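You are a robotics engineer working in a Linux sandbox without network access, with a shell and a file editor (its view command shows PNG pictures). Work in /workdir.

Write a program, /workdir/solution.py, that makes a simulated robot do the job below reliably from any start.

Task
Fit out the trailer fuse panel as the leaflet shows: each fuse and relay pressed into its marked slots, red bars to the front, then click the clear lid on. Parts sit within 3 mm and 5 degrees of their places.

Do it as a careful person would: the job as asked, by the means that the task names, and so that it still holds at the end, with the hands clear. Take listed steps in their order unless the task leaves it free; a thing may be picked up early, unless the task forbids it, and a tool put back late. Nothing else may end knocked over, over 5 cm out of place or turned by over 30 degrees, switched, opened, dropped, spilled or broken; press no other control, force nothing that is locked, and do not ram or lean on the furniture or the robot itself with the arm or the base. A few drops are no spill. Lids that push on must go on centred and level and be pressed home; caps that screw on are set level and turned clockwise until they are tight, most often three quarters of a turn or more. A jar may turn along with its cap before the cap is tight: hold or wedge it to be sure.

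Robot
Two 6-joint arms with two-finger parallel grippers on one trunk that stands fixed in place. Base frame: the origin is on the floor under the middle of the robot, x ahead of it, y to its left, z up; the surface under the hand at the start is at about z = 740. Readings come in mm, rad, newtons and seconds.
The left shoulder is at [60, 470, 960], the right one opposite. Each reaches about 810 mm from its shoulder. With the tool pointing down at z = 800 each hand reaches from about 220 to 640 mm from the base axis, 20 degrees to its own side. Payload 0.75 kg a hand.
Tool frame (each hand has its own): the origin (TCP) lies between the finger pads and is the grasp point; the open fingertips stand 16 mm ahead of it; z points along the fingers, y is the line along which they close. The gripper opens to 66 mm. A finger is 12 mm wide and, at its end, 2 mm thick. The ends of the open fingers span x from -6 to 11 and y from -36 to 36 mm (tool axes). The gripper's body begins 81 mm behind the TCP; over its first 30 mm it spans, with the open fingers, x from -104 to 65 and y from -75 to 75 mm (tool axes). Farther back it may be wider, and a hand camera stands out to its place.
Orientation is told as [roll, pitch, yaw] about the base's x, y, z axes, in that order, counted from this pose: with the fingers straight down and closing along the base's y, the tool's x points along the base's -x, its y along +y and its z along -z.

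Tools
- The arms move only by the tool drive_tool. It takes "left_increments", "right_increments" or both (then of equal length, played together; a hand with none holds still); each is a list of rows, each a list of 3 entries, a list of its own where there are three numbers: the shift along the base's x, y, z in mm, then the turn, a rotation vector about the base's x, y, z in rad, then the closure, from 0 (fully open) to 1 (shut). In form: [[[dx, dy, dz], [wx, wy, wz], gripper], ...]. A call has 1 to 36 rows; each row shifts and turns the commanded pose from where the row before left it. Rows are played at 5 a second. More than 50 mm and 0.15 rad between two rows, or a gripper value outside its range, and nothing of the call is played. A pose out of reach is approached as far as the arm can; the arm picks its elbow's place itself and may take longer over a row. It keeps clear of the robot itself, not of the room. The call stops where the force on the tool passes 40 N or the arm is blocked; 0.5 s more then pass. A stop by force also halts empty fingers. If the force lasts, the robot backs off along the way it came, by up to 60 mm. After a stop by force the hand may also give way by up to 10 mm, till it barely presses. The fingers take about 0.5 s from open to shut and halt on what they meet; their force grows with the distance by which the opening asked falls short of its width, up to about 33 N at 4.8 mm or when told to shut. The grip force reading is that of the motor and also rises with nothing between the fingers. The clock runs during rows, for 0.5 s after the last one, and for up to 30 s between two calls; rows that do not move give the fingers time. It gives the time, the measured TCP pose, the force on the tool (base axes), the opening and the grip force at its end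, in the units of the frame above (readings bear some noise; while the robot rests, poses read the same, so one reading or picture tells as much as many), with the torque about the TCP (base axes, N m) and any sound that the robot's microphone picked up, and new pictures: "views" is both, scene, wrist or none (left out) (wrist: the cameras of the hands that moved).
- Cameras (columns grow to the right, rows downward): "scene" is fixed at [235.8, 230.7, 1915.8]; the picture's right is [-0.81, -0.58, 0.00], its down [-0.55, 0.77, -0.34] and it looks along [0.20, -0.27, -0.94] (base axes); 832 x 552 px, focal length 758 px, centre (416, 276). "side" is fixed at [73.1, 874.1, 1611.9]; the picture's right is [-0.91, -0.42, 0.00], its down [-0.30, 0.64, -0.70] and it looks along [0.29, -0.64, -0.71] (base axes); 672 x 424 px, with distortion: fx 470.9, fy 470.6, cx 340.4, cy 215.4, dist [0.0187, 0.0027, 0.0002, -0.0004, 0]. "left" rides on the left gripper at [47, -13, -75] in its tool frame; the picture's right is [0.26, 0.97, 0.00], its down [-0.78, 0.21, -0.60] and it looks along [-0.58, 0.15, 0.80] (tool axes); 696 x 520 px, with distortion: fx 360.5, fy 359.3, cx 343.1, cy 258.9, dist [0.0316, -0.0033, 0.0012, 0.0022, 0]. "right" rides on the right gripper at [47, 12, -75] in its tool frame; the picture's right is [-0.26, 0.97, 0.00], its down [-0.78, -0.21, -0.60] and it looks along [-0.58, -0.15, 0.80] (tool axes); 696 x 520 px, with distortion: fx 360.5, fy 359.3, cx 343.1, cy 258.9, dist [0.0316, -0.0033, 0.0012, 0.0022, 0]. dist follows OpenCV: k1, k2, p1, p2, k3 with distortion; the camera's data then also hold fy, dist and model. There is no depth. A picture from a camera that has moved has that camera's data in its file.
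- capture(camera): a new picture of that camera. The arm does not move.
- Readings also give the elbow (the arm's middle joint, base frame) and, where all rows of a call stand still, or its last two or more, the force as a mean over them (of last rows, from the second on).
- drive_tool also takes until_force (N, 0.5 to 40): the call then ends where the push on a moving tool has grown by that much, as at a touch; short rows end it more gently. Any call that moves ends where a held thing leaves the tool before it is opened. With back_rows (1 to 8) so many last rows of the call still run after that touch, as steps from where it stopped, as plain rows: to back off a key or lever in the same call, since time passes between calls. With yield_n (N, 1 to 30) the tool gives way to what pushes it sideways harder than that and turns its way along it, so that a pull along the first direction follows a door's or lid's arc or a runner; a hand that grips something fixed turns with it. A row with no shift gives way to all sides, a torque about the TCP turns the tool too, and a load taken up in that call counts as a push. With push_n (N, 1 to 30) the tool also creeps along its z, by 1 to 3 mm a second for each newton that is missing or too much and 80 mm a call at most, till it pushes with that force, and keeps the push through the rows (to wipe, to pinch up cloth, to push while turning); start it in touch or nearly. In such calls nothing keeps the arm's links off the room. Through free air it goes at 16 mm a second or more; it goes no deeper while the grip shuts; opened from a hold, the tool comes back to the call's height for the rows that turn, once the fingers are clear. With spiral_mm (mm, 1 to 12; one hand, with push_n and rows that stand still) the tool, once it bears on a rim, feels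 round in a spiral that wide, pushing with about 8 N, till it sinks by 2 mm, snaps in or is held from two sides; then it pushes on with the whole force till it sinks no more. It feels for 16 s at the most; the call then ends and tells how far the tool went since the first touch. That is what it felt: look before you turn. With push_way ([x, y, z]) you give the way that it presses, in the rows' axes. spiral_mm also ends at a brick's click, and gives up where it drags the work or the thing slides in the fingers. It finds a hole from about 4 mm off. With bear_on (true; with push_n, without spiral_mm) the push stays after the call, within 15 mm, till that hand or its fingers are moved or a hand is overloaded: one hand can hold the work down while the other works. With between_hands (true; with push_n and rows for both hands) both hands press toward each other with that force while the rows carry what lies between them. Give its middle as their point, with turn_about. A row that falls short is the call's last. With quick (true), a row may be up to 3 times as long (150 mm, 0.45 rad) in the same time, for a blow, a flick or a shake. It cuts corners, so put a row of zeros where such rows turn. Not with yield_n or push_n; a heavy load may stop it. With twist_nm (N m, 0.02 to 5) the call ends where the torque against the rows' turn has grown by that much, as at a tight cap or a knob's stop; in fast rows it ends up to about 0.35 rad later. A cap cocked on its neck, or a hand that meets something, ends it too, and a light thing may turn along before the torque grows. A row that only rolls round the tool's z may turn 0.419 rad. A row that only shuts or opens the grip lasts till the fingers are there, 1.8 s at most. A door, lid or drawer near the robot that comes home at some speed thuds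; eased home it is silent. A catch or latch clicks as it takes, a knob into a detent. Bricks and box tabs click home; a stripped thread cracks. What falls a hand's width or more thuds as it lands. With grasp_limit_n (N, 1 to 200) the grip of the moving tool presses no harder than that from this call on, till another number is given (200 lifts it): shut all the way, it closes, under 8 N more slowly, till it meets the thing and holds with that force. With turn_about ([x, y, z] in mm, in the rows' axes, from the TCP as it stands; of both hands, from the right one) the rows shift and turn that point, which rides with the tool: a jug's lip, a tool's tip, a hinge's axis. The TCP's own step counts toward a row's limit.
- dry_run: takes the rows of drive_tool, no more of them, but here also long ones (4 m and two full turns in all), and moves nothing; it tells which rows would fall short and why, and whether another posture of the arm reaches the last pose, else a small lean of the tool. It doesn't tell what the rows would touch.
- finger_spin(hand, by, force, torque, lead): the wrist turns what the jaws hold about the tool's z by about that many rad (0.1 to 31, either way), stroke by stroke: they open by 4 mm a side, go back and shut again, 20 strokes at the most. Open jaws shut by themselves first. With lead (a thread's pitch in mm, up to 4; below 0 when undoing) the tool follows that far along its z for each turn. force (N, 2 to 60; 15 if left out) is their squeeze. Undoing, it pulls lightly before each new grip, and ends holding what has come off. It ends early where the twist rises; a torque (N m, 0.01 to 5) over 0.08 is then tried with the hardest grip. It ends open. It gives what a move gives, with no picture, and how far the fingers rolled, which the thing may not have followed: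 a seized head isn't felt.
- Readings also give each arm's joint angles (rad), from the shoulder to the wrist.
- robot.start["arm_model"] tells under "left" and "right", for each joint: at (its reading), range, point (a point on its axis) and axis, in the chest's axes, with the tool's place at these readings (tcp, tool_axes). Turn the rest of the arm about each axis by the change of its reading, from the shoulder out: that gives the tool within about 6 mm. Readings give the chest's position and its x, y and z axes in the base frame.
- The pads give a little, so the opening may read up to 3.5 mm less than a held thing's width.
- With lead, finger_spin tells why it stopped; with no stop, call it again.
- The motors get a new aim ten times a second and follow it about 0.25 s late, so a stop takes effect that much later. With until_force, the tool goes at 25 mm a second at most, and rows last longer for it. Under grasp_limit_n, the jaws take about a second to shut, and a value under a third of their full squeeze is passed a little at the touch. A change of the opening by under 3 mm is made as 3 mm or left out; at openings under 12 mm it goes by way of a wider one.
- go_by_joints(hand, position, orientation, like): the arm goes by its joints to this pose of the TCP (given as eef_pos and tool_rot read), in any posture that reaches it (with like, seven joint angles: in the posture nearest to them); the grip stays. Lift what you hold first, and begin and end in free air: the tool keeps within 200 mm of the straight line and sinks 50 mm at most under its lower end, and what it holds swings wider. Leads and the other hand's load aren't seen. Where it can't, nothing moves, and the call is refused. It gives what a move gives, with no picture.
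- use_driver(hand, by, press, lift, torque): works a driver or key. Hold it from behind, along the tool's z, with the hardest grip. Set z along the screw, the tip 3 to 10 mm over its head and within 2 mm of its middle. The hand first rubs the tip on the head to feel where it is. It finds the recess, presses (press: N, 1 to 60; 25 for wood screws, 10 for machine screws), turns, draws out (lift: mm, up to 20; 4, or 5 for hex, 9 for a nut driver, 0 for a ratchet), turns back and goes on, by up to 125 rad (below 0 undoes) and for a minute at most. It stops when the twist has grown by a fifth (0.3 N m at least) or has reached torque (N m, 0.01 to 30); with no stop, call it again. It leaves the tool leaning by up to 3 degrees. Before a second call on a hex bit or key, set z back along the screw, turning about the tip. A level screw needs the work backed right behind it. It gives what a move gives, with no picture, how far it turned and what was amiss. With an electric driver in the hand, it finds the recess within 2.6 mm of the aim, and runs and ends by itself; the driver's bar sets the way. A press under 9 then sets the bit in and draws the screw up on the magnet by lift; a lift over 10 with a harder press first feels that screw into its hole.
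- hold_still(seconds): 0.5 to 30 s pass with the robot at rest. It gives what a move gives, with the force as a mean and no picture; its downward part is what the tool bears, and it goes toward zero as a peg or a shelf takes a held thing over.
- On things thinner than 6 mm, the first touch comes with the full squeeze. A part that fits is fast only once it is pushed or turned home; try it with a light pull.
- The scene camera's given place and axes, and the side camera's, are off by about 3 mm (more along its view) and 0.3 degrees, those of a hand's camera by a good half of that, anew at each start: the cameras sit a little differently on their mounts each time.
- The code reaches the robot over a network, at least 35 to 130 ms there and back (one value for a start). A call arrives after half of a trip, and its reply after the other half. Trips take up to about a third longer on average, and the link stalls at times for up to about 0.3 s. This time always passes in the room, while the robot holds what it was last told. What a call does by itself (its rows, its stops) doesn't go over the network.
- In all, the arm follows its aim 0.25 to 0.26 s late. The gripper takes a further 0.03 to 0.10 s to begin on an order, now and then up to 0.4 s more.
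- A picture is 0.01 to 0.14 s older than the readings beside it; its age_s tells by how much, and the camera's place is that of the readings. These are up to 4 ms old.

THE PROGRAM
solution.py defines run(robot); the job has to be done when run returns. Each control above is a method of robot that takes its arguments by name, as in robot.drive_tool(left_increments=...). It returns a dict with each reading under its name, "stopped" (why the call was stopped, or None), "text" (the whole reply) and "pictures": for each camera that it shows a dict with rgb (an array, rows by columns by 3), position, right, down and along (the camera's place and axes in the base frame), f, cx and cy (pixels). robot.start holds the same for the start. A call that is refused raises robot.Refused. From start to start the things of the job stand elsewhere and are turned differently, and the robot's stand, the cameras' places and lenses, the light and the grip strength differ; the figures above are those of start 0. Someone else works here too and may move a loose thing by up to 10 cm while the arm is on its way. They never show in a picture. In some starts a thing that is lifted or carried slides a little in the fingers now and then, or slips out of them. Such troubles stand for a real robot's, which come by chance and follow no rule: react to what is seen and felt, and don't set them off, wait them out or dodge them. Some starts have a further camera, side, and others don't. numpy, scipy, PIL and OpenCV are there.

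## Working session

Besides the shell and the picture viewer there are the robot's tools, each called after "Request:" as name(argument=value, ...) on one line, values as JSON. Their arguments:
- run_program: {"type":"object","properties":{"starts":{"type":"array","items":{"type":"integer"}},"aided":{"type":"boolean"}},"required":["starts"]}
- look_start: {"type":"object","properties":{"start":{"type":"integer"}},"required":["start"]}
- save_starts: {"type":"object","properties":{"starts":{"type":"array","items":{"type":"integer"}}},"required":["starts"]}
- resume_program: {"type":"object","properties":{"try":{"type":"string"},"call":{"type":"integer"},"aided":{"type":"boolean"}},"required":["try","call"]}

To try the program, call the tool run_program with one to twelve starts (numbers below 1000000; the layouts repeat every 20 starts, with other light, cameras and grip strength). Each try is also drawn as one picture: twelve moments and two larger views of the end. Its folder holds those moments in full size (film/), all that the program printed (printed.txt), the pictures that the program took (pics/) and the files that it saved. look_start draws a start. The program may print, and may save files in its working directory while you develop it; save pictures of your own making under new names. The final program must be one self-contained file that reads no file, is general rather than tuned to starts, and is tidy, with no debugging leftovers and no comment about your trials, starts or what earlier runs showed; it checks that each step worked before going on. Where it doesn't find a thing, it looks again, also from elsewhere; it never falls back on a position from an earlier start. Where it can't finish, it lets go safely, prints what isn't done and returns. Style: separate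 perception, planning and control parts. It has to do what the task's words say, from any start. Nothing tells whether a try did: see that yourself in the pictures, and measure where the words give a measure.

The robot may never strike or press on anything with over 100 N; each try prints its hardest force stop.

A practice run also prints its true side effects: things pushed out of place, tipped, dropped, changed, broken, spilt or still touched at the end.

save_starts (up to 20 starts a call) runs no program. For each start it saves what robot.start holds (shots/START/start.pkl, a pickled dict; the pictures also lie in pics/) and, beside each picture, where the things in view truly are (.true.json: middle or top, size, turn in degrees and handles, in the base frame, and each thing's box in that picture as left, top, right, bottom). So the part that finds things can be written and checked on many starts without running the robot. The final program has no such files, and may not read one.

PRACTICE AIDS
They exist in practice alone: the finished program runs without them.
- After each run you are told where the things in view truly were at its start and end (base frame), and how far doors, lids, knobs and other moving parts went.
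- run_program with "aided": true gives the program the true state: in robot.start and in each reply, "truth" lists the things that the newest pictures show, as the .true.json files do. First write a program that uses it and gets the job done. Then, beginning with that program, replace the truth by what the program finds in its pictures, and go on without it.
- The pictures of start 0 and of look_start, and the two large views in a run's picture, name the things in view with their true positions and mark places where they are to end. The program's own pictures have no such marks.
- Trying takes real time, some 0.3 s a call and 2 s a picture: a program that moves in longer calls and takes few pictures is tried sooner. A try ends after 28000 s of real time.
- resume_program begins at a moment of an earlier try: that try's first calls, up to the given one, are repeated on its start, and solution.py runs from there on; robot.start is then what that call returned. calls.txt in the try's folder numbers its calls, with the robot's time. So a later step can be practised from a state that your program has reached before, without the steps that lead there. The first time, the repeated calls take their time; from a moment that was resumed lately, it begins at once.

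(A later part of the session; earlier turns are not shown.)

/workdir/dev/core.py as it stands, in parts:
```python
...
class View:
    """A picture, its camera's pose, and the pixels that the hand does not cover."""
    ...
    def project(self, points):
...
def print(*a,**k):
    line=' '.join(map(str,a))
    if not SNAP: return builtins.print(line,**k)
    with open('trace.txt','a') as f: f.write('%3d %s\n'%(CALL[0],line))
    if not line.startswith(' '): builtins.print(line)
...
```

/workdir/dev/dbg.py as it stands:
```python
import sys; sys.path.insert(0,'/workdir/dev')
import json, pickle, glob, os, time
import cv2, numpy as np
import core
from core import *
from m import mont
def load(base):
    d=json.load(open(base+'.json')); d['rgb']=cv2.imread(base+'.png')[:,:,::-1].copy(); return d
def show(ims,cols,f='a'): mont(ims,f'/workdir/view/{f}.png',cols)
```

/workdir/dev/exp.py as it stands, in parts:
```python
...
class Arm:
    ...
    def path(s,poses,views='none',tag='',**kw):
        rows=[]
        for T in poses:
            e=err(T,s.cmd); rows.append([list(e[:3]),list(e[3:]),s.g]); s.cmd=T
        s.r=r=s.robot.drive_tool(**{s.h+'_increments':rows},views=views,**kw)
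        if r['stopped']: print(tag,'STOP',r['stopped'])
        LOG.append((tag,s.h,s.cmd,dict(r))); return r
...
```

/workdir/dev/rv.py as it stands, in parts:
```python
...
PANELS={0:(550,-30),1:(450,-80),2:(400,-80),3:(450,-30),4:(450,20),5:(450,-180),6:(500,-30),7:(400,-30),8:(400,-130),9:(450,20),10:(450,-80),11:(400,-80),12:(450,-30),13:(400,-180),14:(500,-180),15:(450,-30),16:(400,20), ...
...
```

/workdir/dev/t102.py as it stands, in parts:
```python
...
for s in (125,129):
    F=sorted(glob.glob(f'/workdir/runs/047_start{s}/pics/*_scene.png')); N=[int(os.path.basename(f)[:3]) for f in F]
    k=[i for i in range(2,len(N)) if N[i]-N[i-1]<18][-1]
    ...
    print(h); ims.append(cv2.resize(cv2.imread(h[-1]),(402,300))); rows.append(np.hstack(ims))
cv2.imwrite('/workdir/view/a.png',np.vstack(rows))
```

Request:
run_program(starts=[136,137,138,139,140,141,142,143,144,145,147,149], aided=false)

```text
start 136: the program ran to its end; ended at 542 s after 267 calls; force stops 0; side effects: none; picture: runs/049_start136/film.png
truly, at the start (base frame, mm): plug-in relay middle [402.0, -210.0, 767.0], turned 22.0 degrees; plug-in relay middle [461.0, -187.0, 767.0], turned -68.0 degrees; plug-in relay middle [342.0, -234.0, 767.0], turned -158.0 degrees; maxi fuse middle [395.0, 270.0, 765.0], turned -85.0 degrees; maxi fuse middle [303.0, 262.0, 765.0], turned -85.0 degrees; maxi fuse middle [440.0, 274.0, 765.0], turned -85.0 degrees; maxi fuse middle [349.0, 266.0, 765.0], turned -85.0 degrees; clear panel lid middle [265.0, -9.0, 770.0], turned -72.0 degrees; wooden relay block middle [402.0, -210.0, 750.0], turned -68.0 degrees; wooden fuse block middle [372.0, 268.0, 750.0], turned -85.0 degrees; fuse panel leaflet middle [668.0, -19.0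, 873.0], turned -103.0 degrees; banded short socket middle [310.0, 435.0, 759.0], turned -61.0 degrees; banded short socket middle [385.0, 430.0, 759.0], turned -77.0 degrees; banded deep socket middle [470.0, 430.0, 778.0], turned -109.0 degrees; banded short socket middle [320.0, 500.0, 759.0], turned -135.0 degrees
truly, at the end (base frame, mm): plug-in relay middle [424.0, 72.0, 778.0], turned -90.0 degrees; plug-in relay middle [424.0, 20.0, 778.0], turned -90.0 degrees; plug-in relay middle [424.0, -32.0, 778.0], turned -90.0 degrees; maxi fuse middle [379.0, 77.0, 775.0], turned -90.0 degrees; maxi fuse middle [379.0, 39.0, 775.0], turned -90.0 degrees; maxi fuse middle [379.0, 1.0, 775.0], turned -90.0 degrees; maxi fuse middle [379.0, -37.0, 775.0], turned -90.0 degrees; clear panel lid middle [400.0, 20.0, 792.0], turned -90.0 degrees; banded short socket middle [320.0, 500.0, 759.0], turned -135.0 degrees; banded short socket middle [310.0, 435.0, 759.0], turned -61.0 degrees; banded short socket middle [395.0, 495.0, 759.0], turned -93.0 degrees; banded short socket middle [385.0, 430.0, 759.0], turned -77.0 degrees; banded deep socket middle [480.0, 500.0, 778.0], turned -125.0 degrees; banded deep socket middle [470.0, 430.0, 778.0], turned -109.0 degrees; socket holder middle [410.0, 720.0, 753.0], turned -90.0 degrees; wooden fuse block middle [354.0, 276.0, 750.0], turned -86.0 degrees
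All relays, fuses and the lid are fitted.

start 137: the program ran to its end; ended at 720 s after 354 calls; force stops 0; side effects: none; picture: runs/049_start137/film.png
truly, at the start (base frame, mm): plug-in relay middle [439.0, -304.0, 767.0], turned -12.0 degrees; plug-in relay middle [502.0, -318.0, 767.0], turned -102.0 degrees; plug-in relay middle [377.0, -291.0, 767.0], turned 168.0 degrees; maxi fuse middle [531.0, 180.0, 765.0], turned -56.0 degrees; maxi fuse middle [456.0, 128.0, 765.0], turned -56.0 degrees; maxi fuse middle [569.0, 206.0, 765.0], turned -56.0 degrees; maxi fuse middle [494.0, 154.0, 765.0], turned -56.0 degrees; clear panel lid middle [355.0, -84.0, 770.0], turned 94.0 degrees; wooden fuse block middle [512.0, 167.0, 750.0], turned -56.0 degrees; wooden relay block middle [439.0, -304.0, 750.0], turned -102.0 degrees; banded short socket middle [410.0, 335.0, 759.0], turned -61.0 degrees; banded short socket middle [485.0, 330.0, 759.0], turned -77.0 degrees; banded deep socket middle [570.0, 330.0, 778.0], turned -109.0 degrees; banded short socket middle [420.0, 400.0, 759.0], turned -135.0 degrees; banded short socket middle [495.0, 395.0, 759.0], turned -93.0 degrees
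truly, at the end (base frame, mm): plug-in relay middle [524.0, -28.0, 778.0], turned -89.0 degrees; plug-in relay middle [524.0, -80.0, 778.0], turned -90.0 degrees; plug-in relay middle [524.0, -132.0, 778.0], turned -90.0 degrees; maxi fuse middle [479.0, -23.0, 775.0], turned -90.0 degrees; maxi fuse middle [479.0, -62.0, 775.0], turned -90.0 degrees; maxi fuse middle [479.0, -100.0, 775.0], turned -90.0 degrees; maxi fuse middle [479.0, -137.0, 775.0], turned -90.0 degrees; clear panel lid middle [500.0, -80.0, 792.0], turned 90.0 degrees; banded short socket middle [420.0, 400.0, 759.0], turned -135.0 degrees; banded short socket middle [410.0, 335.0, 759.0], turned -61.0 degrees; wooden relay block middle [432.0, -306.0, 750.0], turned -102.0 degrees; banded short socket middle [495.0, 395.0, 759.0], turned -93.0 degrees; socket holder middle [510.0, 620.0, 753.0], turned -90.0 degrees; banded short socket middle [485.0, 330.0, 759.0], turned -77.0 degrees; banded deep socket middle [580.0, 400.0, 778.0], turned -125.0 degrees
All relays, fuses and the lid are fitted.

start 138: the program ran to its end; ended at 624 s after 298 calls; force stops 0; side effects: none; picture: runs/049_start138/film.png
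truly, at the start (base frame, mm): plug-in relay middle [396.0, -235.0, 767.0], turned -15.0 degrees; plug-in relay middle [458.0, -252.0, 767.0], turned -105.0 degrees; plug-in relay middle [334.0, -218.0, 767.0], turned 165.0 degrees; maxi fuse middle [443.0, 204.0, 765.0], turned -85.0 degrees; maxi fuse middle [352.0, 195.0, 765.0], turned -85.0 degrees; maxi fuse middle [489.0, 208.0, 765.0], turned -85.0 degrees; maxi fuse middle [398.0, 199.0, 765.0], turned -85.0 degrees; clear panel lid middle [344.0, 13.0, 770.0], turned -84.0 degrees; wooden relay block middle [396.0, -235.0, 750.0], turned -105.0 degrees; wooden fuse block middle [421.0, 201.0, 750.0], turned -85.0 degrees; banded short socket middle [410.0, 385.0, 759.0], turned -61.0 degrees
truly, at the end (base frame, mm): plug-in relay middle [524.0, 22.0, 778.0], turned -90.0 degrees; plug-in relay middle [524.0, -30.0, 777.0], turned -90.0 degrees; plug-in relay middle [524.0, -82.0, 778.0], turned -90.0 degrees; maxi fuse middle [479.0, 28.0, 775.0], turned -90.0 degrees; maxi fuse middle [479.0, -10.0, 775.0], turned -90.0 degrees; maxi fuse middle [479.0, -48.0, 775.0], turned -90.0 degrees; maxi fuse middle [479.0, -87.0, 775.0], turned -90.0 degrees; clear panel lid middle [500.0, -30.0, 792.0], turned -90.0 degrees; banded short socket middle [420.0, 450.0, 759.0], turned -135.0 degrees; banded short socket middle [410.0, 385.0, 759.0], turned -61.0 degrees; banded short socket middle [495.0, 445.0, 759.0], turned -93.0 degrees; banded short socket middle [485.0, 380.0, 759.0], turned -77.0 degrees; banded deep socket middle [580.0, 450.0, 778.0], turned -125.0 degrees; wooden relay block middle [393.0, -238.0, 750.0], turned -104.0 degrees; banded deep socket middle [570.0, 380.0, 778.0], turned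 -109.0 degrees; wooden fuse block middle [413.0, 204.0, 750.0], turned -85.0 degrees
All relays, fuses and the lid are fitted.

start 139: the program ran to its end; ended at 691 s after 315 calls; force stops 0; side effects: none; picture: runs/049_start139/film.png
truly, at the start (base frame, mm): plug-in relay middle [403.0, -194.0, 767.0], turned -9.0 degrees; plug-in relay middle [466.0, -205.0, 767.0], turned -99.0 degrees; plug-in relay middle [340.0, -184.0, 767.0], turned 171.0 degrees; maxi fuse middle [427.0, 151.0, 765.0], turned -74.0 degrees; maxi fuse middle [338.0, 125.0, 765.0], turned -74.0 degrees; maxi fuse middle [471.0, 163.0, 765.0], turned -74.0 degrees; maxi fuse middle [383.0, 138.0, 765.0], turned -74.0 degrees; clear panel lid middle [373.0, -42.0, 770.0], turned -81.0 degrees; wooden relay block middle [403.0, -194.0, 750.0], turned -99.0 degrees; wooden fuse block middle [405.0, 144.0, 750.0], turned -74.0 degrees; banded short socket middle [410.0, 385.0, 759.0], turned -61.0 degrees
truly, at the end (base frame, mm): plug-in relay middle [524.0, 22.0, 778.0], turned -90.0 degrees; plug-in relay middle [524.0, -30.0, 778.0], turned -90.0 degrees; plug-in relay middle [524.0, -82.0, 778.0], turned -90.0 degrees; maxi fuse middle [479.0, 27.0, 775.0], turned -90.0 degrees; maxi fuse middle [479.0, -11.0, 775.0], turned -90.0 degrees; maxi fuse middle [479.0, -49.0, 775.0], turned -90.0 degrees; maxi fuse middle [479.0, -86.0, 775.0], turned -90.0 degrees; clear panel lid middle [500.0, -30.0, 792.0], turned -90.0 degrees; banded short socket middle [420.0, 450.0, 759.0], turned -135.0 degrees; banded short socket middle [410.0, 385.0, 759.0], turned -61.0 degrees; banded short socket middle [495.0, 445.0, 759.0], turned -93.0 degrees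; banded short socket middle [485.0, 380.0, 759.0], turned -77.0 degrees; socket holder middle [510.0, 670.0, 753.0], turned -90.0 degrees; banded deep socket middle [580.0, 450.0, 778.0], turned -125.0 degrees; banded deep socket middle [570.0, 380.0, 778.0], turned -109.0 degrees; wooden relay block middle [401.0, -197.0, 750.0], turned -99.0 degrees
Trying again, since the right arm was stopped: stopped in row 6 (right hand): the held thing left the tool; the commanded pose is now the measured one.
All relays, fuses and the lid are fitted.

start 140: the program ran to its end; ended at 844 s after 405 calls; force stops 0; side effects: none; picture: runs/049_start140/film.png
truly, at the start (base frame, mm): plug-in relay middle [510.0, -196.0, 767.0], turned -7.0 degrees; plug-in relay middle [574.0, -203.0, 767.0], turned -97.0 degrees; plug-in relay middle [447.0, -188.0, 767.0], turned 173.0 degrees; maxi fuse middle [610.0, 147.0, 765.0], turned -101.0 degrees; maxi fuse middle [519.0, 166.0, 765.0], turned -101.0 degrees; maxi fuse middle [655.0, 138.0, 765.0], turned -101.0 degrees; maxi fuse middle [565.0, 157.0, 765.0], turned -101.0 degrees; clear panel lid middle [407.0, -9.0, 770.0], turned -86.0 degrees; wooden relay block middle [510.0, -196.0, 750.0], turned -97.0 degrees; banded short socket middle [460.0, 385.0, 759.0], turned -61.0 degrees; wooden fuse block middle [587.0, 152.0, 750.0], turned -101.0 degrees; banded short socket middle [535.0, 380.0, 759.0], turned -77.0 degrees
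truly, at the end (base frame, mm): plug-in relay middle [574.0, 22.0, 778.0], turned -90.0 degrees; plug-in relay middle [574.0, -30.0, 778.0], turned -90.0 degrees; plug-in relay middle [574.0, -82.0, 778.0], turned -90.0 degrees; maxi fuse middle [529.0, 27.0, 775.0], turned -90.0 degrees; maxi fuse middle [529.0, -11.0, 775.0], turned -90.0 degrees; maxi fuse middle [529.0, -49.0, 775.0], turned -90.0 degrees; maxi fuse middle [529.0, -88.0, 775.0], turned -90.0 degrees; clear panel lid middle [550.0, -30.0, 792.0], turned -90.0 degrees; banded short socket middle [460.0, 385.0, 759.0], turned -61.0 degrees; banded short socket middle [545.0, 445.0, 759.0], turned -93.0 degrees; banded short socket middle [535.0, 380.0, 759.0], turned -77.0 degrees; socket holder middle [560.0, 670.0, 753.0], turned -90.0 degrees
All relays, fuses and the lid are fitted.

start 141: the program ran to its end; ended at 528 s after 261 calls; force stops 0; side effects: none; picture: runs/049_start141/film.png
truly, at the start (base frame, mm): plug-in relay middle [423.0, -262.0, 767.0], turned -1.0 degrees; plug-in relay middle [487.0, -263.0, 767.0], turned -91.0 degrees; plug-in relay middle [359.0, -261.0, 767.0], turned 179.0 degrees; maxi fuse middle [373.0, 85.0, 765.0], turned -79.0 degrees; maxi fuse middle [283.0, 68.0, 765.0], turned -79.0 degrees; maxi fuse middle [418.0, 94.0, 765.0], turned -79.0 degrees; maxi fuse middle [328.0, 76.0, 765.0], turned -79.0 degrees; clear panel lid middle [321.0, -119.0, 770.0], turned -106.0 degrees; wooden fuse block middle [351.0, 81.0, 750.0], turned -79.0 degrees; wooden relay block middle [423.0, -262.0, 750.0], turned -91.0 degrees; banded short socket middle [360.0, 335.0, 759.0], turned -61.0 degrees; banded short socket middle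 [435.0, 330.0, 759.0], turned -77.0 degrees; banded deep socket middle [520.0, 330.0, 778.0], turned -109.0 degrees; fuse panel leaflet middle [719.0, -148.0, 873.0], turned -94.0 degrees; banded short socket middle [370.0, 400.0, 759.0], turned -135.0 degrees; banded short socket middle [445.0, 395.0, 759.0], turned -93.0 degrees
truly, at the end (base frame, mm): plug-in relay middle [474.0, -28.0, 778.0], turned -90.0 degrees; plug-in relay middle [474.0, -80.0, 778.0], turned -90.0 degrees; plug-in relay middle [474.0, -132.0, 778.0], turned -90.0 degrees; maxi fuse middle [429.0, -23.0, 775.0], turned -90.0 degrees; maxi fuse middle [429.0, -61.0, 775.0], turned -90.0 degrees; maxi fuse middle [429.0, -99.0, 775.0], turned -90.0 degrees; maxi fuse middle [429.0, -137.0, 775.0], turned -90.0 degrees; clear panel lid middle [450.0, -80.0, 792.0], turned -90.0 degrees; banded short socket middle [370.0, 400.0, 759.0], turned -135.0 degrees; banded short socket middle [360.0, 335.0, 759.0], turned -61.0 degrees; banded short socket middle [445.0, 395.0, 759.0], turned -93.0 degrees; socket holder middle [460.0, 620.0, 753.0], turned -90.0 degrees; banded short socket middle [435.0, 330.0, 759.0], turned -77.0 degrees; wooden relay block middle [412.0, -266.0, 750.0], turned -90.0 degrees; banded deep socket middle [530.0, 400.0, 778.0], turned -125.0 degrees; banded deep socket middle [520.0, 330.0, 778.0], turned -109.0 degrees
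All relays, fuses and the lid are fitted.

start 142: the program ran to its end; ended at 575 s after 283 calls; force stops 0; side effects: none; picture: runs/049_start142/film.png
truly, at the start (base frame, mm): plug-in relay middle [326.0, -279.0, 767.0], turned -18.0 degrees; plug-in relay middle [387.0, -299.0, 767.0], turned -108.0 degrees; plug-in relay middle [265.0, -260.0, 767.0], turned 162.0 degrees; maxi fuse middle [409.0, 164.0, 765.0], turned -83.0 degrees; maxi fuse middle [318.0, 153.0, 765.0], turned -83.0 degrees; maxi fuse middle [455.0, 170.0, 765.0], turned -83.0 degrees; maxi fuse middle [363.0, 159.0, 765.0], turned -83.0 degrees; clear panel lid middle [271.0, -74.0, 770.0], turned -93.0 degrees; wooden fuse block middle [386.0, 162.0, 750.0], turned -83.0 degrees; wooden relay block middle [326.0, -279.0, 750.0], turned -108.0 degrees; fuse panel leaflet middle [606.0, 24.0, 873.0], turned -91.0 degrees; banded short socket middle [385.0, 330.0, 759.0], turned -77.0 degrees; banded short socket middle [310.0, 335.0, 759.0], turned -61.0 degrees; banded deep socket middle [470.0, 330.0, 778.0], turned -109.0 degrees; banded short socket middle [395.0, 395.0, 759.0], turned -93.0 degrees; banded short socket middle [320.0, 400.0, 759.0], turned -135.0 degrees
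truly, at the end (base frame, mm): plug-in relay middle [424.0, -28.0, 778.0], turned -90.0 degrees; plug-in relay middle [424.0, -80.0, 778.0], turned -90.0 degrees; plug-in relay middle [424.0, -132.0, 778.0], turned -90.0 degrees; maxi fuse middle [379.0, -23.0, 775.0], turned -90.0 degrees; maxi fuse middle [379.0, -61.0, 775.0], turned -90.0 degrees; maxi fuse middle [379.0, -99.0, 775.0], turned -90.0 degrees; maxi fuse middle [379.0, -136.0, 775.0], turned -90.0 degrees; clear panel lid middle [400.0, -80.0, 792.0], turned -90.0 degrees; banded short socket middle [320.0, 400.0, 759.0], turned -135.0 degrees; banded short socket middle [395.0, 395.0, 759.0], turned -93.0 degrees; banded short socket middle [310.0, 335.0, 759.0], turned -61.0 degrees; socket holder middle [410.0, 620.0, 753.0], turned -90.0 degrees; banded short socket middle [385.0, 330.0, 759.0], turned -77.0 degrees; banded deep socket middle [480.0, 400.0, 778.0], turned -125.0 degrees; wooden relay block middle [321.0, -283.0, 750.0], turned -108.0 degrees; banded deep socket middle [470.0, 330.0, 778.0], turned -109.0 degrees
Trying again, since the 50 A fuse is not where it was.
All relays, fuses and the lid are fitted.

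start 143: the program ran to its end; ended at 596 s after 273 calls; force stops 0; side effects: none; picture: runs/049_start143/film.png
truly, at the start (base frame, mm): plug-in relay middle [440.0, -211.0, 767.0], turned -13.0 degrees; plug-in relay middle [503.0, -225.0, 767.0], turned -103.0 degrees; plug-in relay middle [378.0, -197.0, 767.0], turned 167.0 degrees; maxi fuse middle [466.0, 222.0, 765.0], turned -61.0 degrees; maxi fuse middle [385.0, 178.0, 765.0], turned -61.0 degrees; maxi fuse middle [507.0, 244.0, 765.0], turned -61.0 degrees; maxi fuse middle [426.0, 200.0, 765.0], turned -61.0 degrees; clear panel lid middle [297.0, 2.0, 770.0], turned -99.0 degrees; wooden fuse block middle [446.0, 211.0, 750.0], turned -61.0 degrees; wooden relay block middle [440.0, -211.0, 750.0], turned -103.0 degrees; banded short socket middle [360.0, 385.0, 759.0], turned -61.0 degrees; banded short socket middle [435.0, 380.0, 759.0], turned -77.0 degrees; banded deep socket middle [520.0, 380.0, 778.0], turned -109.0 degrees; banded short socket middle [370.0, 450.0, 759.0], turned -135.0 degrees; banded short socket middle [445.0, 445.0, 759.0], turned -93.0 degrees; fuse panel leaflet middle [682.0, -89.0, 873.0], turned -83.0 degrees
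truly, at the end (base frame, mm): plug-in relay middle [474.0, 22.0, 778.0], turned -90.0 degrees; plug-in relay middle [474.0, -30.0, 778.0], turned -90.0 degrees; plug-in relay middle [474.0, -82.0, 778.0], turned -90.0 degrees; maxi fuse middle [429.0, 28.0, 775.0], turned -90.0 degrees; maxi fuse middle [429.0, -11.0, 775.0], turned -90.0 degrees; maxi fuse middle [429.0, -49.0, 775.0], turned -90.0 degrees; maxi fuse middle [429.0, -87.0, 775.0], turned -90.0 degrees; clear panel lid middle [450.0, -30.0, 792.0], turned -90.0 degrees; banded short socket middle [370.0, 450.0, 759.0], turned -135.0 degrees; banded short socket middle [360.0, 385.0, 759.0], turned -61.0 degrees; banded short socket middle [445.0, 445.0, 759.0], turned -93.0 degrees; banded short socket middle [435.0, 380.0, 759.0], turned -77.0 degrees; socket holder middle [460.0, 670.0, 753.0], turned -90.0 degrees; banded deep socket middle [530.0, 450.0, 778.0], turned -125.0 degrees; banded deep socket middle [520.0, 380.0, 778.0], turned -109.0 degrees; wooden fuse block middle [429.0, 214.0, 750.0], turned -61.0 degrees
All relays, fuses and the lid are fitted.

start 144: the program ran to its end; ended at 547 s after 264 calls; force stops 0; side effects: none; picture: runs/049_start144/film.png
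truly, at the start (base frame, mm): plug-in relay middle [370.0, -179.0, 767.0], turned -19.0 degrees; plug-in relay middle [431.0, -199.0, 767.0], turned -109.0 degrees; plug-in relay middle [310.0, -158.0, 767.0], turned 161.0 degrees; maxi fuse middle [435.0, 228.0, 765.0], turned -51.0 degrees; maxi fuse middle [364.0, 171.0, 765.0], turned -51.0 degrees; maxi fuse middle [471.0, 257.0, 765.0], turned -51.0 degrees; maxi fuse middle [400.0, 199.0, 765.0], turned -51.0 degrees; clear panel lid middle [292.0, 3.0, 770.0], turned -90.0 degrees; wooden relay block middle [370.0, -179.0, 750.0], turned -109.0 degrees; wooden fuse block middle [417.0, 214.0, 750.0], turned -51.0 degrees; fuse panel leaflet middle [673.0, -107.0, 873.0], turned -81.0 degrees; banded short socket middle [360.0, 435.0, 759.0], turned -61.0 degrees; banded short socket middle [435.0, 430.0, 759.0], turned -77.0 degrees; banded deep socket middle [520.0, 430.0, 778.0], turned -109.0 degrees
truly, at the end (base frame, mm): plug-in relay middle [474.0, 72.0, 778.0], turned -90.0 degrees; plug-in relay middle [474.0, 20.0, 778.0], turned -90.0 degrees; plug-in relay middle [474.0, -32.0, 778.0], turned -90.0 degrees; maxi fuse middle [429.0, 77.0, 775.0], turned -90.0 degrees; maxi fuse middle [429.0, 39.0, 775.0], turned -90.0 degrees; maxi fuse middle [429.0, 1.0, 775.0], turned -90.0 degrees; maxi fuse middle [429.0, -37.0, 775.0], turned -90.0 degrees; clear panel lid middle [450.0, 20.0, 792.0], turned -90.0 degrees; banded short socket middle [370.0, 500.0, 759.0], turned -135.0 degrees; banded short socket middle [360.0, 435.0, 759.0], turned -61.0 degrees; banded short socket middle [445.0, 495.0, 759.0], turned -93.0 degrees; banded short socket middle [435.0, 430.0, 759.0], turned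 -77.0 degrees; banded deep socket middle [530.0, 500.0, 778.0], turned -125.0 degrees; banded deep socket middle [520.0, 430.0, 778.0], turned -109.0 degrees; socket holder middle [460.0, 720.0, 753.0], turned -90.0 degrees; wooden fuse block middle [404.0, 220.0, 750.0], turned -51.0 degrees
All relays, fuses and the lid are fitted.

start 145: the program ran to its end; ended at 527 s after 255 calls; force stops 0; side effects: none; picture: runs/049_start145/film.png
truly, at the start (base frame, mm): plug-in relay middle [355.0, -372.0, 767.0], turned -16.0 degrees; plug-in relay middle [416.0, -390.0, 767.0], turned -106.0 degrees; plug-in relay middle [293.0, -355.0, 767.0], turned 164.0 degrees; maxi fuse middle [405.0, 14.0, 765.0], turned -102.0 degrees; maxi fuse middle [315.0, 33.0, 765.0], turned -102.0 degrees; maxi fuse middle [450.0, 5.0, 765.0], turned -102.0 degrees; maxi fuse middle [360.0, 24.0, 765.0], turned -102.0 degrees; clear panel lid middle [309.0, -186.0, 770.0], turned 99.0 degrees; wooden fuse block middle [383.0, 19.0, 750.0], turned -102.0 degrees; wooden relay block middle [355.0, -372.0, 750.0], turned -106.0 degrees; banded short socket middle [360.0, 235.0, 759.0], turned -61.0 degrees; banded short socket middle [435.0, 230.0, 759.0], turned -77.0 degrees; banded deep socket middle [520.0, 230.0, 778.0], turned -109.0 degrees; banded short socket middle [370.0, 300.0, 759.0], turned -135.0 degrees; banded short socket middle [445.0, 295.0, 759.0], turned -93.0 degrees; fuse panel leaflet middle [694.0, -213.0, 873.0], turned -99.0 degrees
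truly, at the end (base frame, mm): plug-in relay middle [474.0, -128.0, 778.0], turned -90.0 degrees; plug-in relay middle [474.0, -180.0, 777.0], turned -90.0 degrees; plug-in relay middle [474.0, -232.0, 778.0], turned -90.0 degrees; maxi fuse middle [429.0, -124.0, 775.0], turned -90.0 degrees; maxi fuse middle [429.0, -162.0, 775.0], turned -90.0 degrees; maxi fuse middle [429.0, -200.0, 775.0], turned -90.0 degrees; maxi fuse middle [429.0, -237.0, 775.0], turned -90.0 degrees; clear panel lid middle [450.0, -180.0, 792.0], turned 90.0 degrees; wooden relay block middle [347.0, -376.0, 750.0], turned -105.0 degrees; socket holder middle [460.0, 520.0, 753.0], turned -90.0 degrees; banded short socket middle [370.0, 300.0, 759.0], turned -135.0 degrees; banded short socket middle [445.0, 295.0, 759.0], turned -93.0 degrees; banded short socket middle [360.0, 235.0, 759.0], turned -61.0 degrees; banded short socket middle [435.0, 230.0, 759.0], turned -77.0 degrees; banded deep socket middle [530.0, 300.0, 778.0], turned -125.0 degrees
All relays, fuses and the lid are fitted.

start 147: the program ran to its end; ended at 545 s after 270 calls; force stops 0; side effects: none; picture: runs/049_start147/film.png
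truly, at the start (base frame, mm): plug-in relay middle [313.0, -245.0, 767.0], turned 23.0 degrees; plug-in relay middle [372.0, -220.0, 767.0], turned -67.0 degrees; plug-in relay middle [254.0, -270.0, 767.0], turned -157.0 degrees; maxi fuse middle [442.0, 161.0, 765.0], turned -71.0 degrees; maxi fuse middle [355.0, 131.0, 765.0], turned -71.0 degrees; maxi fuse middle [486.0, 176.0, 765.0], turned -71.0 degrees; maxi fuse middle [399.0, 146.0, 765.0], turned -71.0 degrees; clear panel lid middle [266.0, -20.0, 770.0], turned -89.0 degrees; wooden fuse block middle [421.0, 154.0, 750.0], turned -71.0 degrees; wooden relay block middle [313.0, -245.0, 750.0], turned -67.0 degrees; fuse panel leaflet middle [648.0, 81.0, 873.0], turned -91.0 degrees; banded short socket middle [385.0, 380.0, 759.0], turned -77.0 degrees; banded short socket middle [310.0, 385.0, 759.0], turned -61.0 degrees; banded deep socket middle [470.0, 380.0, 778.0], turned -109.0 degrees; banded short socket middle [395.0, 445.0, 759.0], turned -93.0 degrees; banded short socket middle [320.0, 450.0, 759.0], turned -135.0 degrees
truly, at the end (base frame, mm): plug-in relay middle [424.0, 21.0, 778.0], turned -89.0 degrees; plug-in relay middle [424.0, -30.0, 778.0], turned -90.0 degrees; plug-in relay middle [424.0, -82.0, 778.0], turned -90.0 degrees; maxi fuse middle [379.0, 27.0, 775.0], turned -90.0 degrees; maxi fuse middle [379.0, -11.0, 775.0], turned -90.0 degrees; maxi fuse middle [379.0, -49.0, 775.0], turned -90.0 degrees; maxi fuse middle [379.0, -87.0, 775.0], turned -90.0 degrees; clear panel lid middle [400.0, -30.0, 792.0], turned -90.0 degrees; banded short socket middle [320.0, 450.0, 759.0], turned -135.0 degrees; banded short socket middle [310.0, 385.0, 759.0], turned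 -61.0 degrees; banded short socket middle [395.0, 445.0, 759.0], turned -93.0 degrees; banded short socket middle [385.0, 380.0, 759.0], turned -77.0 degrees; banded deep socket middle [480.0, 450.0, 778.0], turned -125.0 degrees; socket holder middle [410.0, 670.0, 753.0], turned -90.0 degrees; banded deep socket middle [470.0, 380.0, 778.0], turned -109.0 degrees; wooden relay block middle [305.0, -250.0, 750.0], turned -67.0 degrees
All relays, fuses and the lid are fitted.

start 149: the program ran to its end; ended at 604 s after 291 calls; force stops 0; side effects: none; picture: runs/049_start149/film.png
truly, at the start (base frame, mm): plug-in relay middle [372.0, -160.0, 767.0], turned 8.0 degrees; plug-in relay middle [436.0, -151.0, 767.0], turned -82.0 degrees; plug-in relay middle [309.0, -169.0, 767.0], turned -172.0 degrees; maxi fuse middle [437.0, 242.0, 765.0], turned -78.0 degrees; maxi fuse middle [348.0, 223.0, 765.0], turned -78.0 degrees; maxi fuse middle [482.0, 252.0, 765.0], turned -78.0 degrees; maxi fuse middle [392.0, 232.0, 765.0], turned -78.0 degrees; clear panel lid middle [300.0, -6.0, 770.0], turned -90.0 degrees; wooden relay block middle [372.0, -160.0, 750.0], turned -82.0 degrees; wooden fuse block middle [415.0, 237.0, 750.0], turned -78.0 degrees; fuse panel leaflet middle [683.0, 128.0, 873.0], turned -84.0 degrees; banded short socket middle [435.0, 430.0, 759.0], turned -77.0 degrees; banded short socket middle [360.0, 435.0, 759.0], turned -61.0 degrees; banded deep socket middle [520.0, 430.0, 778.0], turned -109.0 degrees; banded short socket middle [370.0, 500.0, 759.0], turned -135.0 degrees; banded short socket middle [445.0, 495.0, 759.0], turned -93.0 degrees
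truly, at the end (base frame, mm): plug-in relay middle [474.0, 72.0, 778.0], turned -90.0 degrees; plug-in relay middle [474.0, 20.0, 778.0], turned -90.0 degrees; plug-in relay middle [474.0, -32.0, 778.0], turned -90.0 degrees; maxi fuse middle [429.0, 77.0, 775.0], turned -90.0 degrees; maxi fuse middle [429.0, 39.0, 774.0], turned -90.0 degrees; maxi fuse middle [429.0, 2.0, 775.0], turned -90.0 degrees; maxi fuse middle [429.0, -36.0, 775.0], turned -90.0 degrees; clear panel lid middle [450.0, 20.0, 792.0], turned -90.0 degrees; banded short socket middle [370.0, 500.0, 759.0], turned -135.0 degrees; banded short socket middle [360.0, 435.0, 759.0], turned -61.0 degrees; banded short socket middle [445.0, 495.0, 759.0], turned -93.0 degrees; banded short socket middle [435.0, 430.0, 759.0], turned -77.0 degrees; banded deep socket middle [530.0, 500.0, 778.0], turned -125.0 degrees; banded deep socket middle [520.0, 430.0, 778.0], turned -109.0 degrees; socket holder middle [460.0, 720.0, 753.0], turned -90.0 degrees; wooden fuse block middle [397.0, 243.0, 750.0], turned -78.0 degrees
All relays, fuses and the lid are fitted.
```

```bash
cd /workdir; cat > dev/t103.py <<'E'
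from rv import *
ims=[]
for run in sorted(glob.glob('/workdir/runs/049_start*')):
    s=int(run.split('start')[-1]); v=View(load(sorted(glob.glob(run+'/pics/*_scene.png'))[-1][:-4]))
    end=cv2.imread(sorted(glob.glob(run+'/film/*.png'))[-1]); k=end.shape[1]/v.size[0]
    x,y=PANELS[s%20]; P=np.array([(x+65,y+105,790),(x+65,y-105,790),(x-65,y-105,790),(x-65,y+105,790)],float)
    H=cv2.getPerspectiveTransform((v.project(P)*k).astype(np.float32),np.float32([(0,0),(400,0),(400,248),(0,248)]))
    im=cv2.warpPerspective(end,H,(400,248),flags=cv2.INTER_CUBIC); im=((im/255.)**.7*255).astype(np.uint8)
    cv2.putText(im,str(s),(4,18),0,.6,(0,255,255),2); ims.append(im)
cv2.imwrite('/workdir/view/a.png',np.vstack([np.hstack(ims[i:i+3]) for i in range(0,12,3)]))
E
python3 dev/t103.py; for s in 139 142; do ls runs/049_start$s/pics/*_scene.png | xargs -n1 basename | tr '\n' ' '; echo; done
```

```text
000_scene.png 004_scene.png 030_scene.png 068_scene.png 106_scene.png 133_scene.png 174_scene.png 206_scene.png 237_scene.png 268_scene.png 297_scene.png 316_scene.png 
000_scene.png 004_scene.png 032_scene.png 070_scene.png 105_scene.png 139_scene.png 151_scene.png 184_scene.png 220_scene.png 254_scene.png 287_scene.png 
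```

View /workdir/view/a.png

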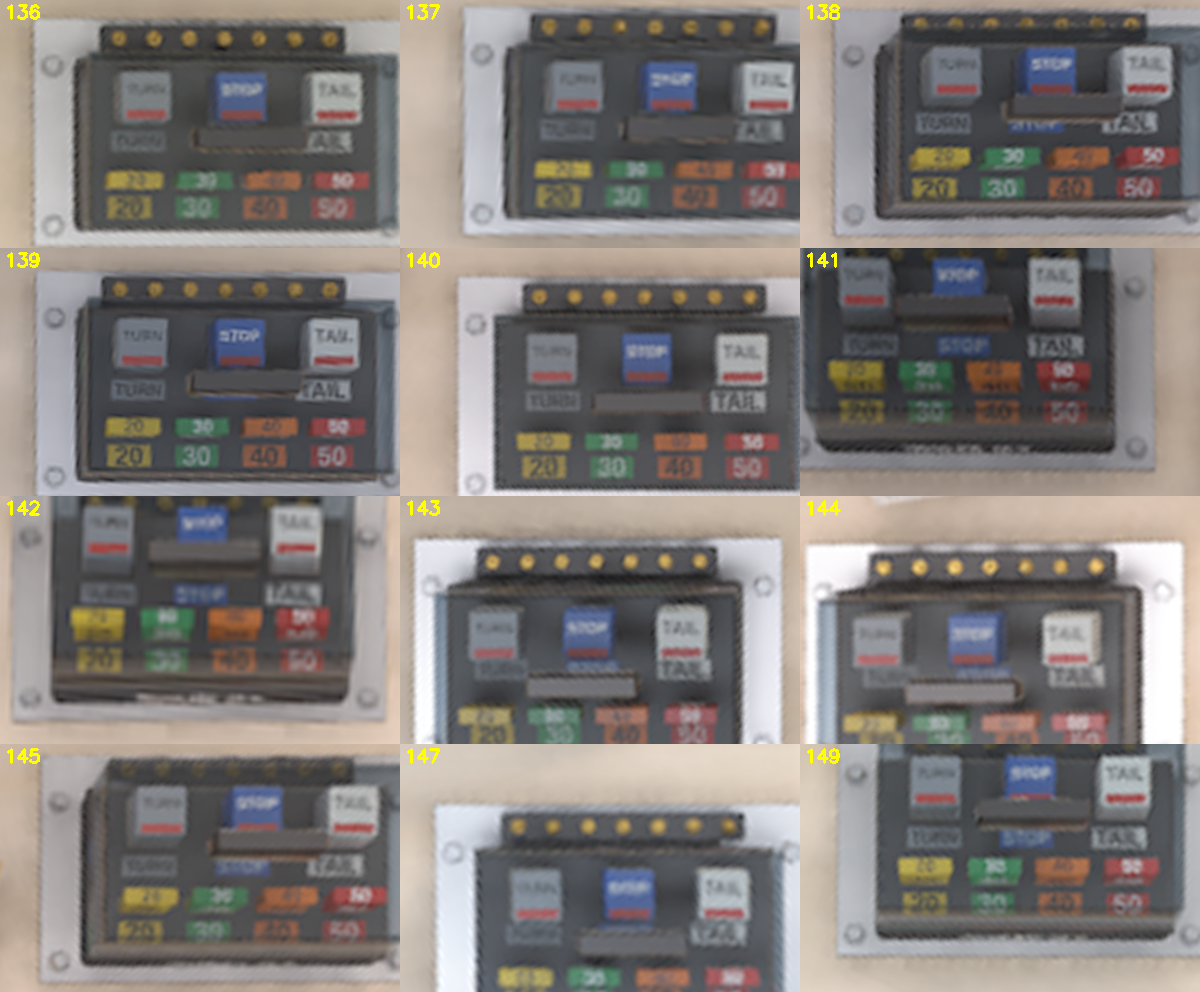

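View /workdir/runs/049_start139/film.png

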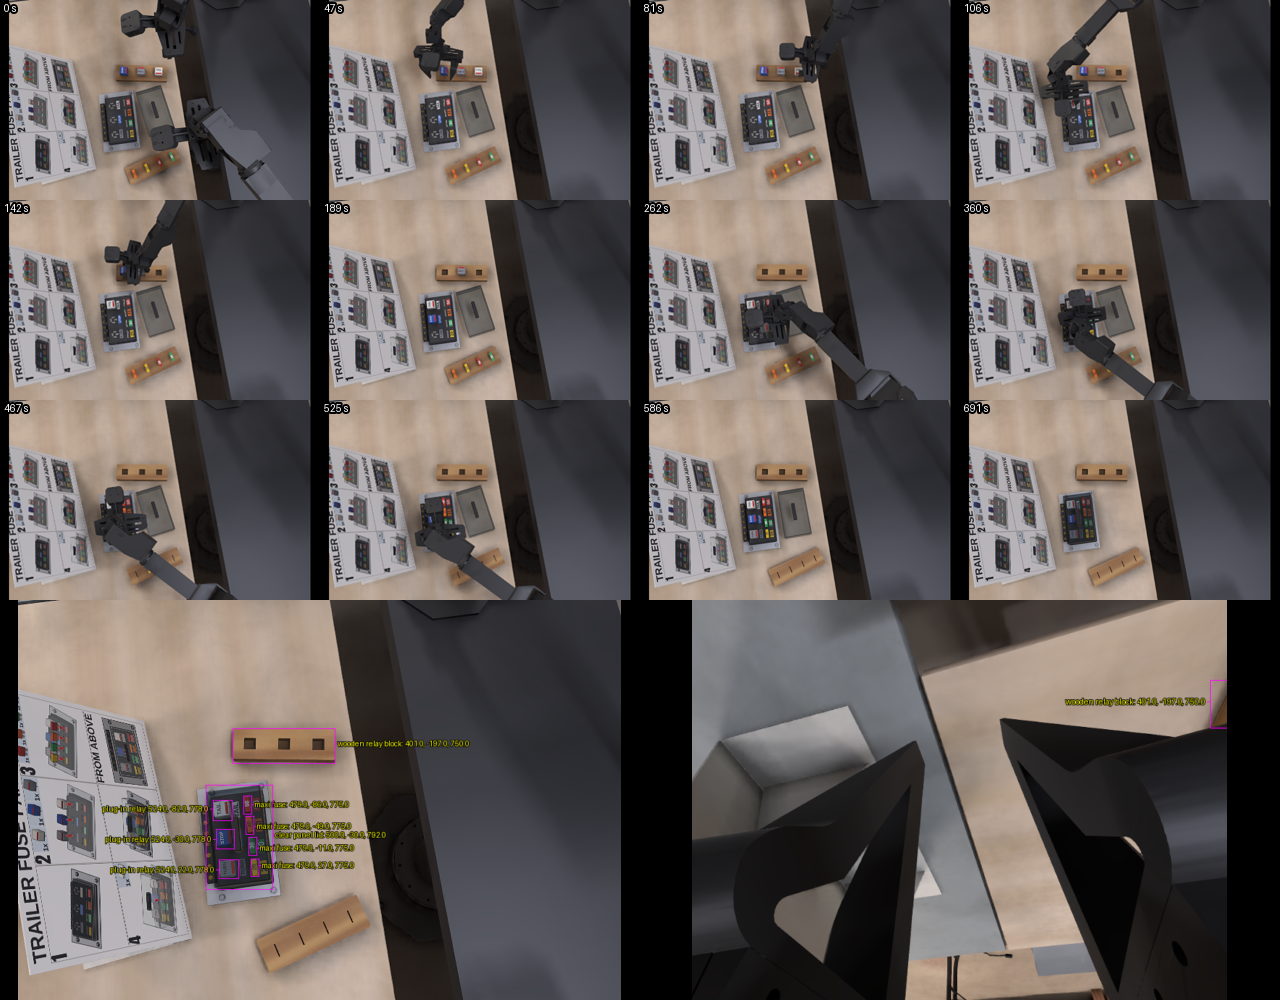

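```bash
cd /workdir; cat > dev/t104.py <<'E'
import cv2,glob,numpy as np,os
rows=[]
for s,a,b in ((139,297,316),(142,139,151)):
    F=[f for f in sorted(glob.glob(f'/workdir/runs/049_start{s}/pics/*.png')) if a<=int(os.path.basename(f)[:3])<=b]
    print([os.path.basename(f) for f in F]); ims=[]
    for f in (F[0],F[-2],F[-1]):
        im=cv2.imread(f); im=im[130:430,230:632].copy() if 'scene' in f else cv2.resize(im,(402,300))
        cv2.putText(im,f'{s} '+os.path.basename(f)[:3],(4,18),0,.6,(0,255,255),2); ims.append(im)
    rows.append(np.hstack(ims))
cv2.imwrite('/workdir/view/a.png',np.vstack(rows))
E
python3 dev/t104.py; cmp solution.py runs/049_start139/solution.py && cmp solution.py dev/final_c.py && echo same
```

```text
['297_scene.png', '302_right.png', '304_right.png', '306_right.png', '309_right.png', '316_scene.png']
['139_scene.png', '144_left.png', '148_left.png', '151_scene.png']
same
```

View /workdir/view/a.png

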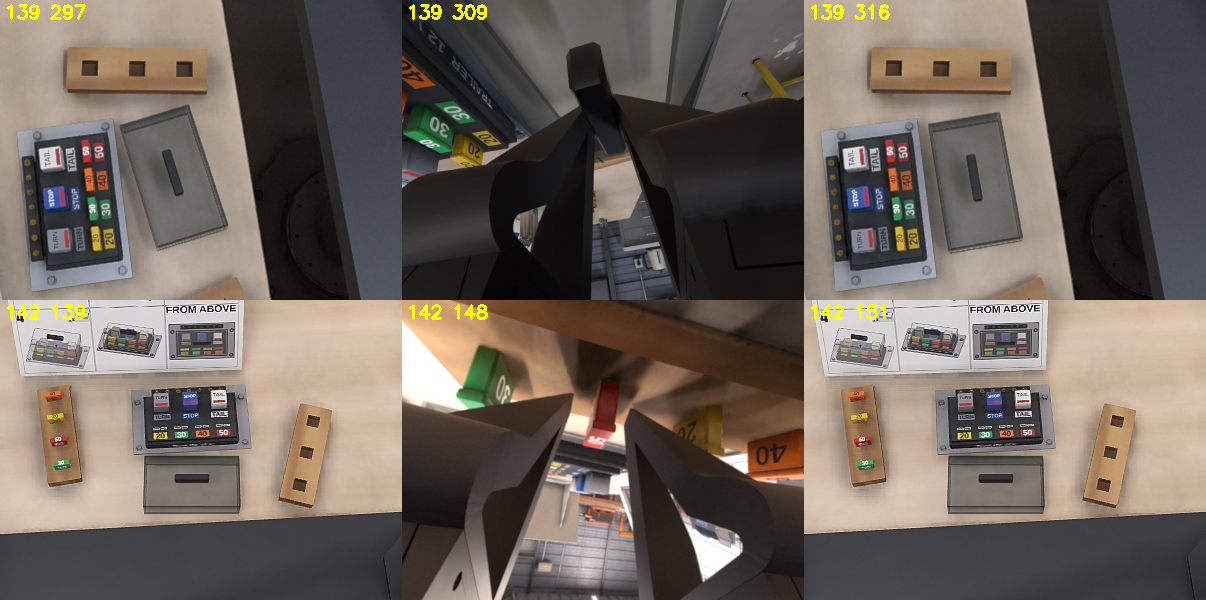

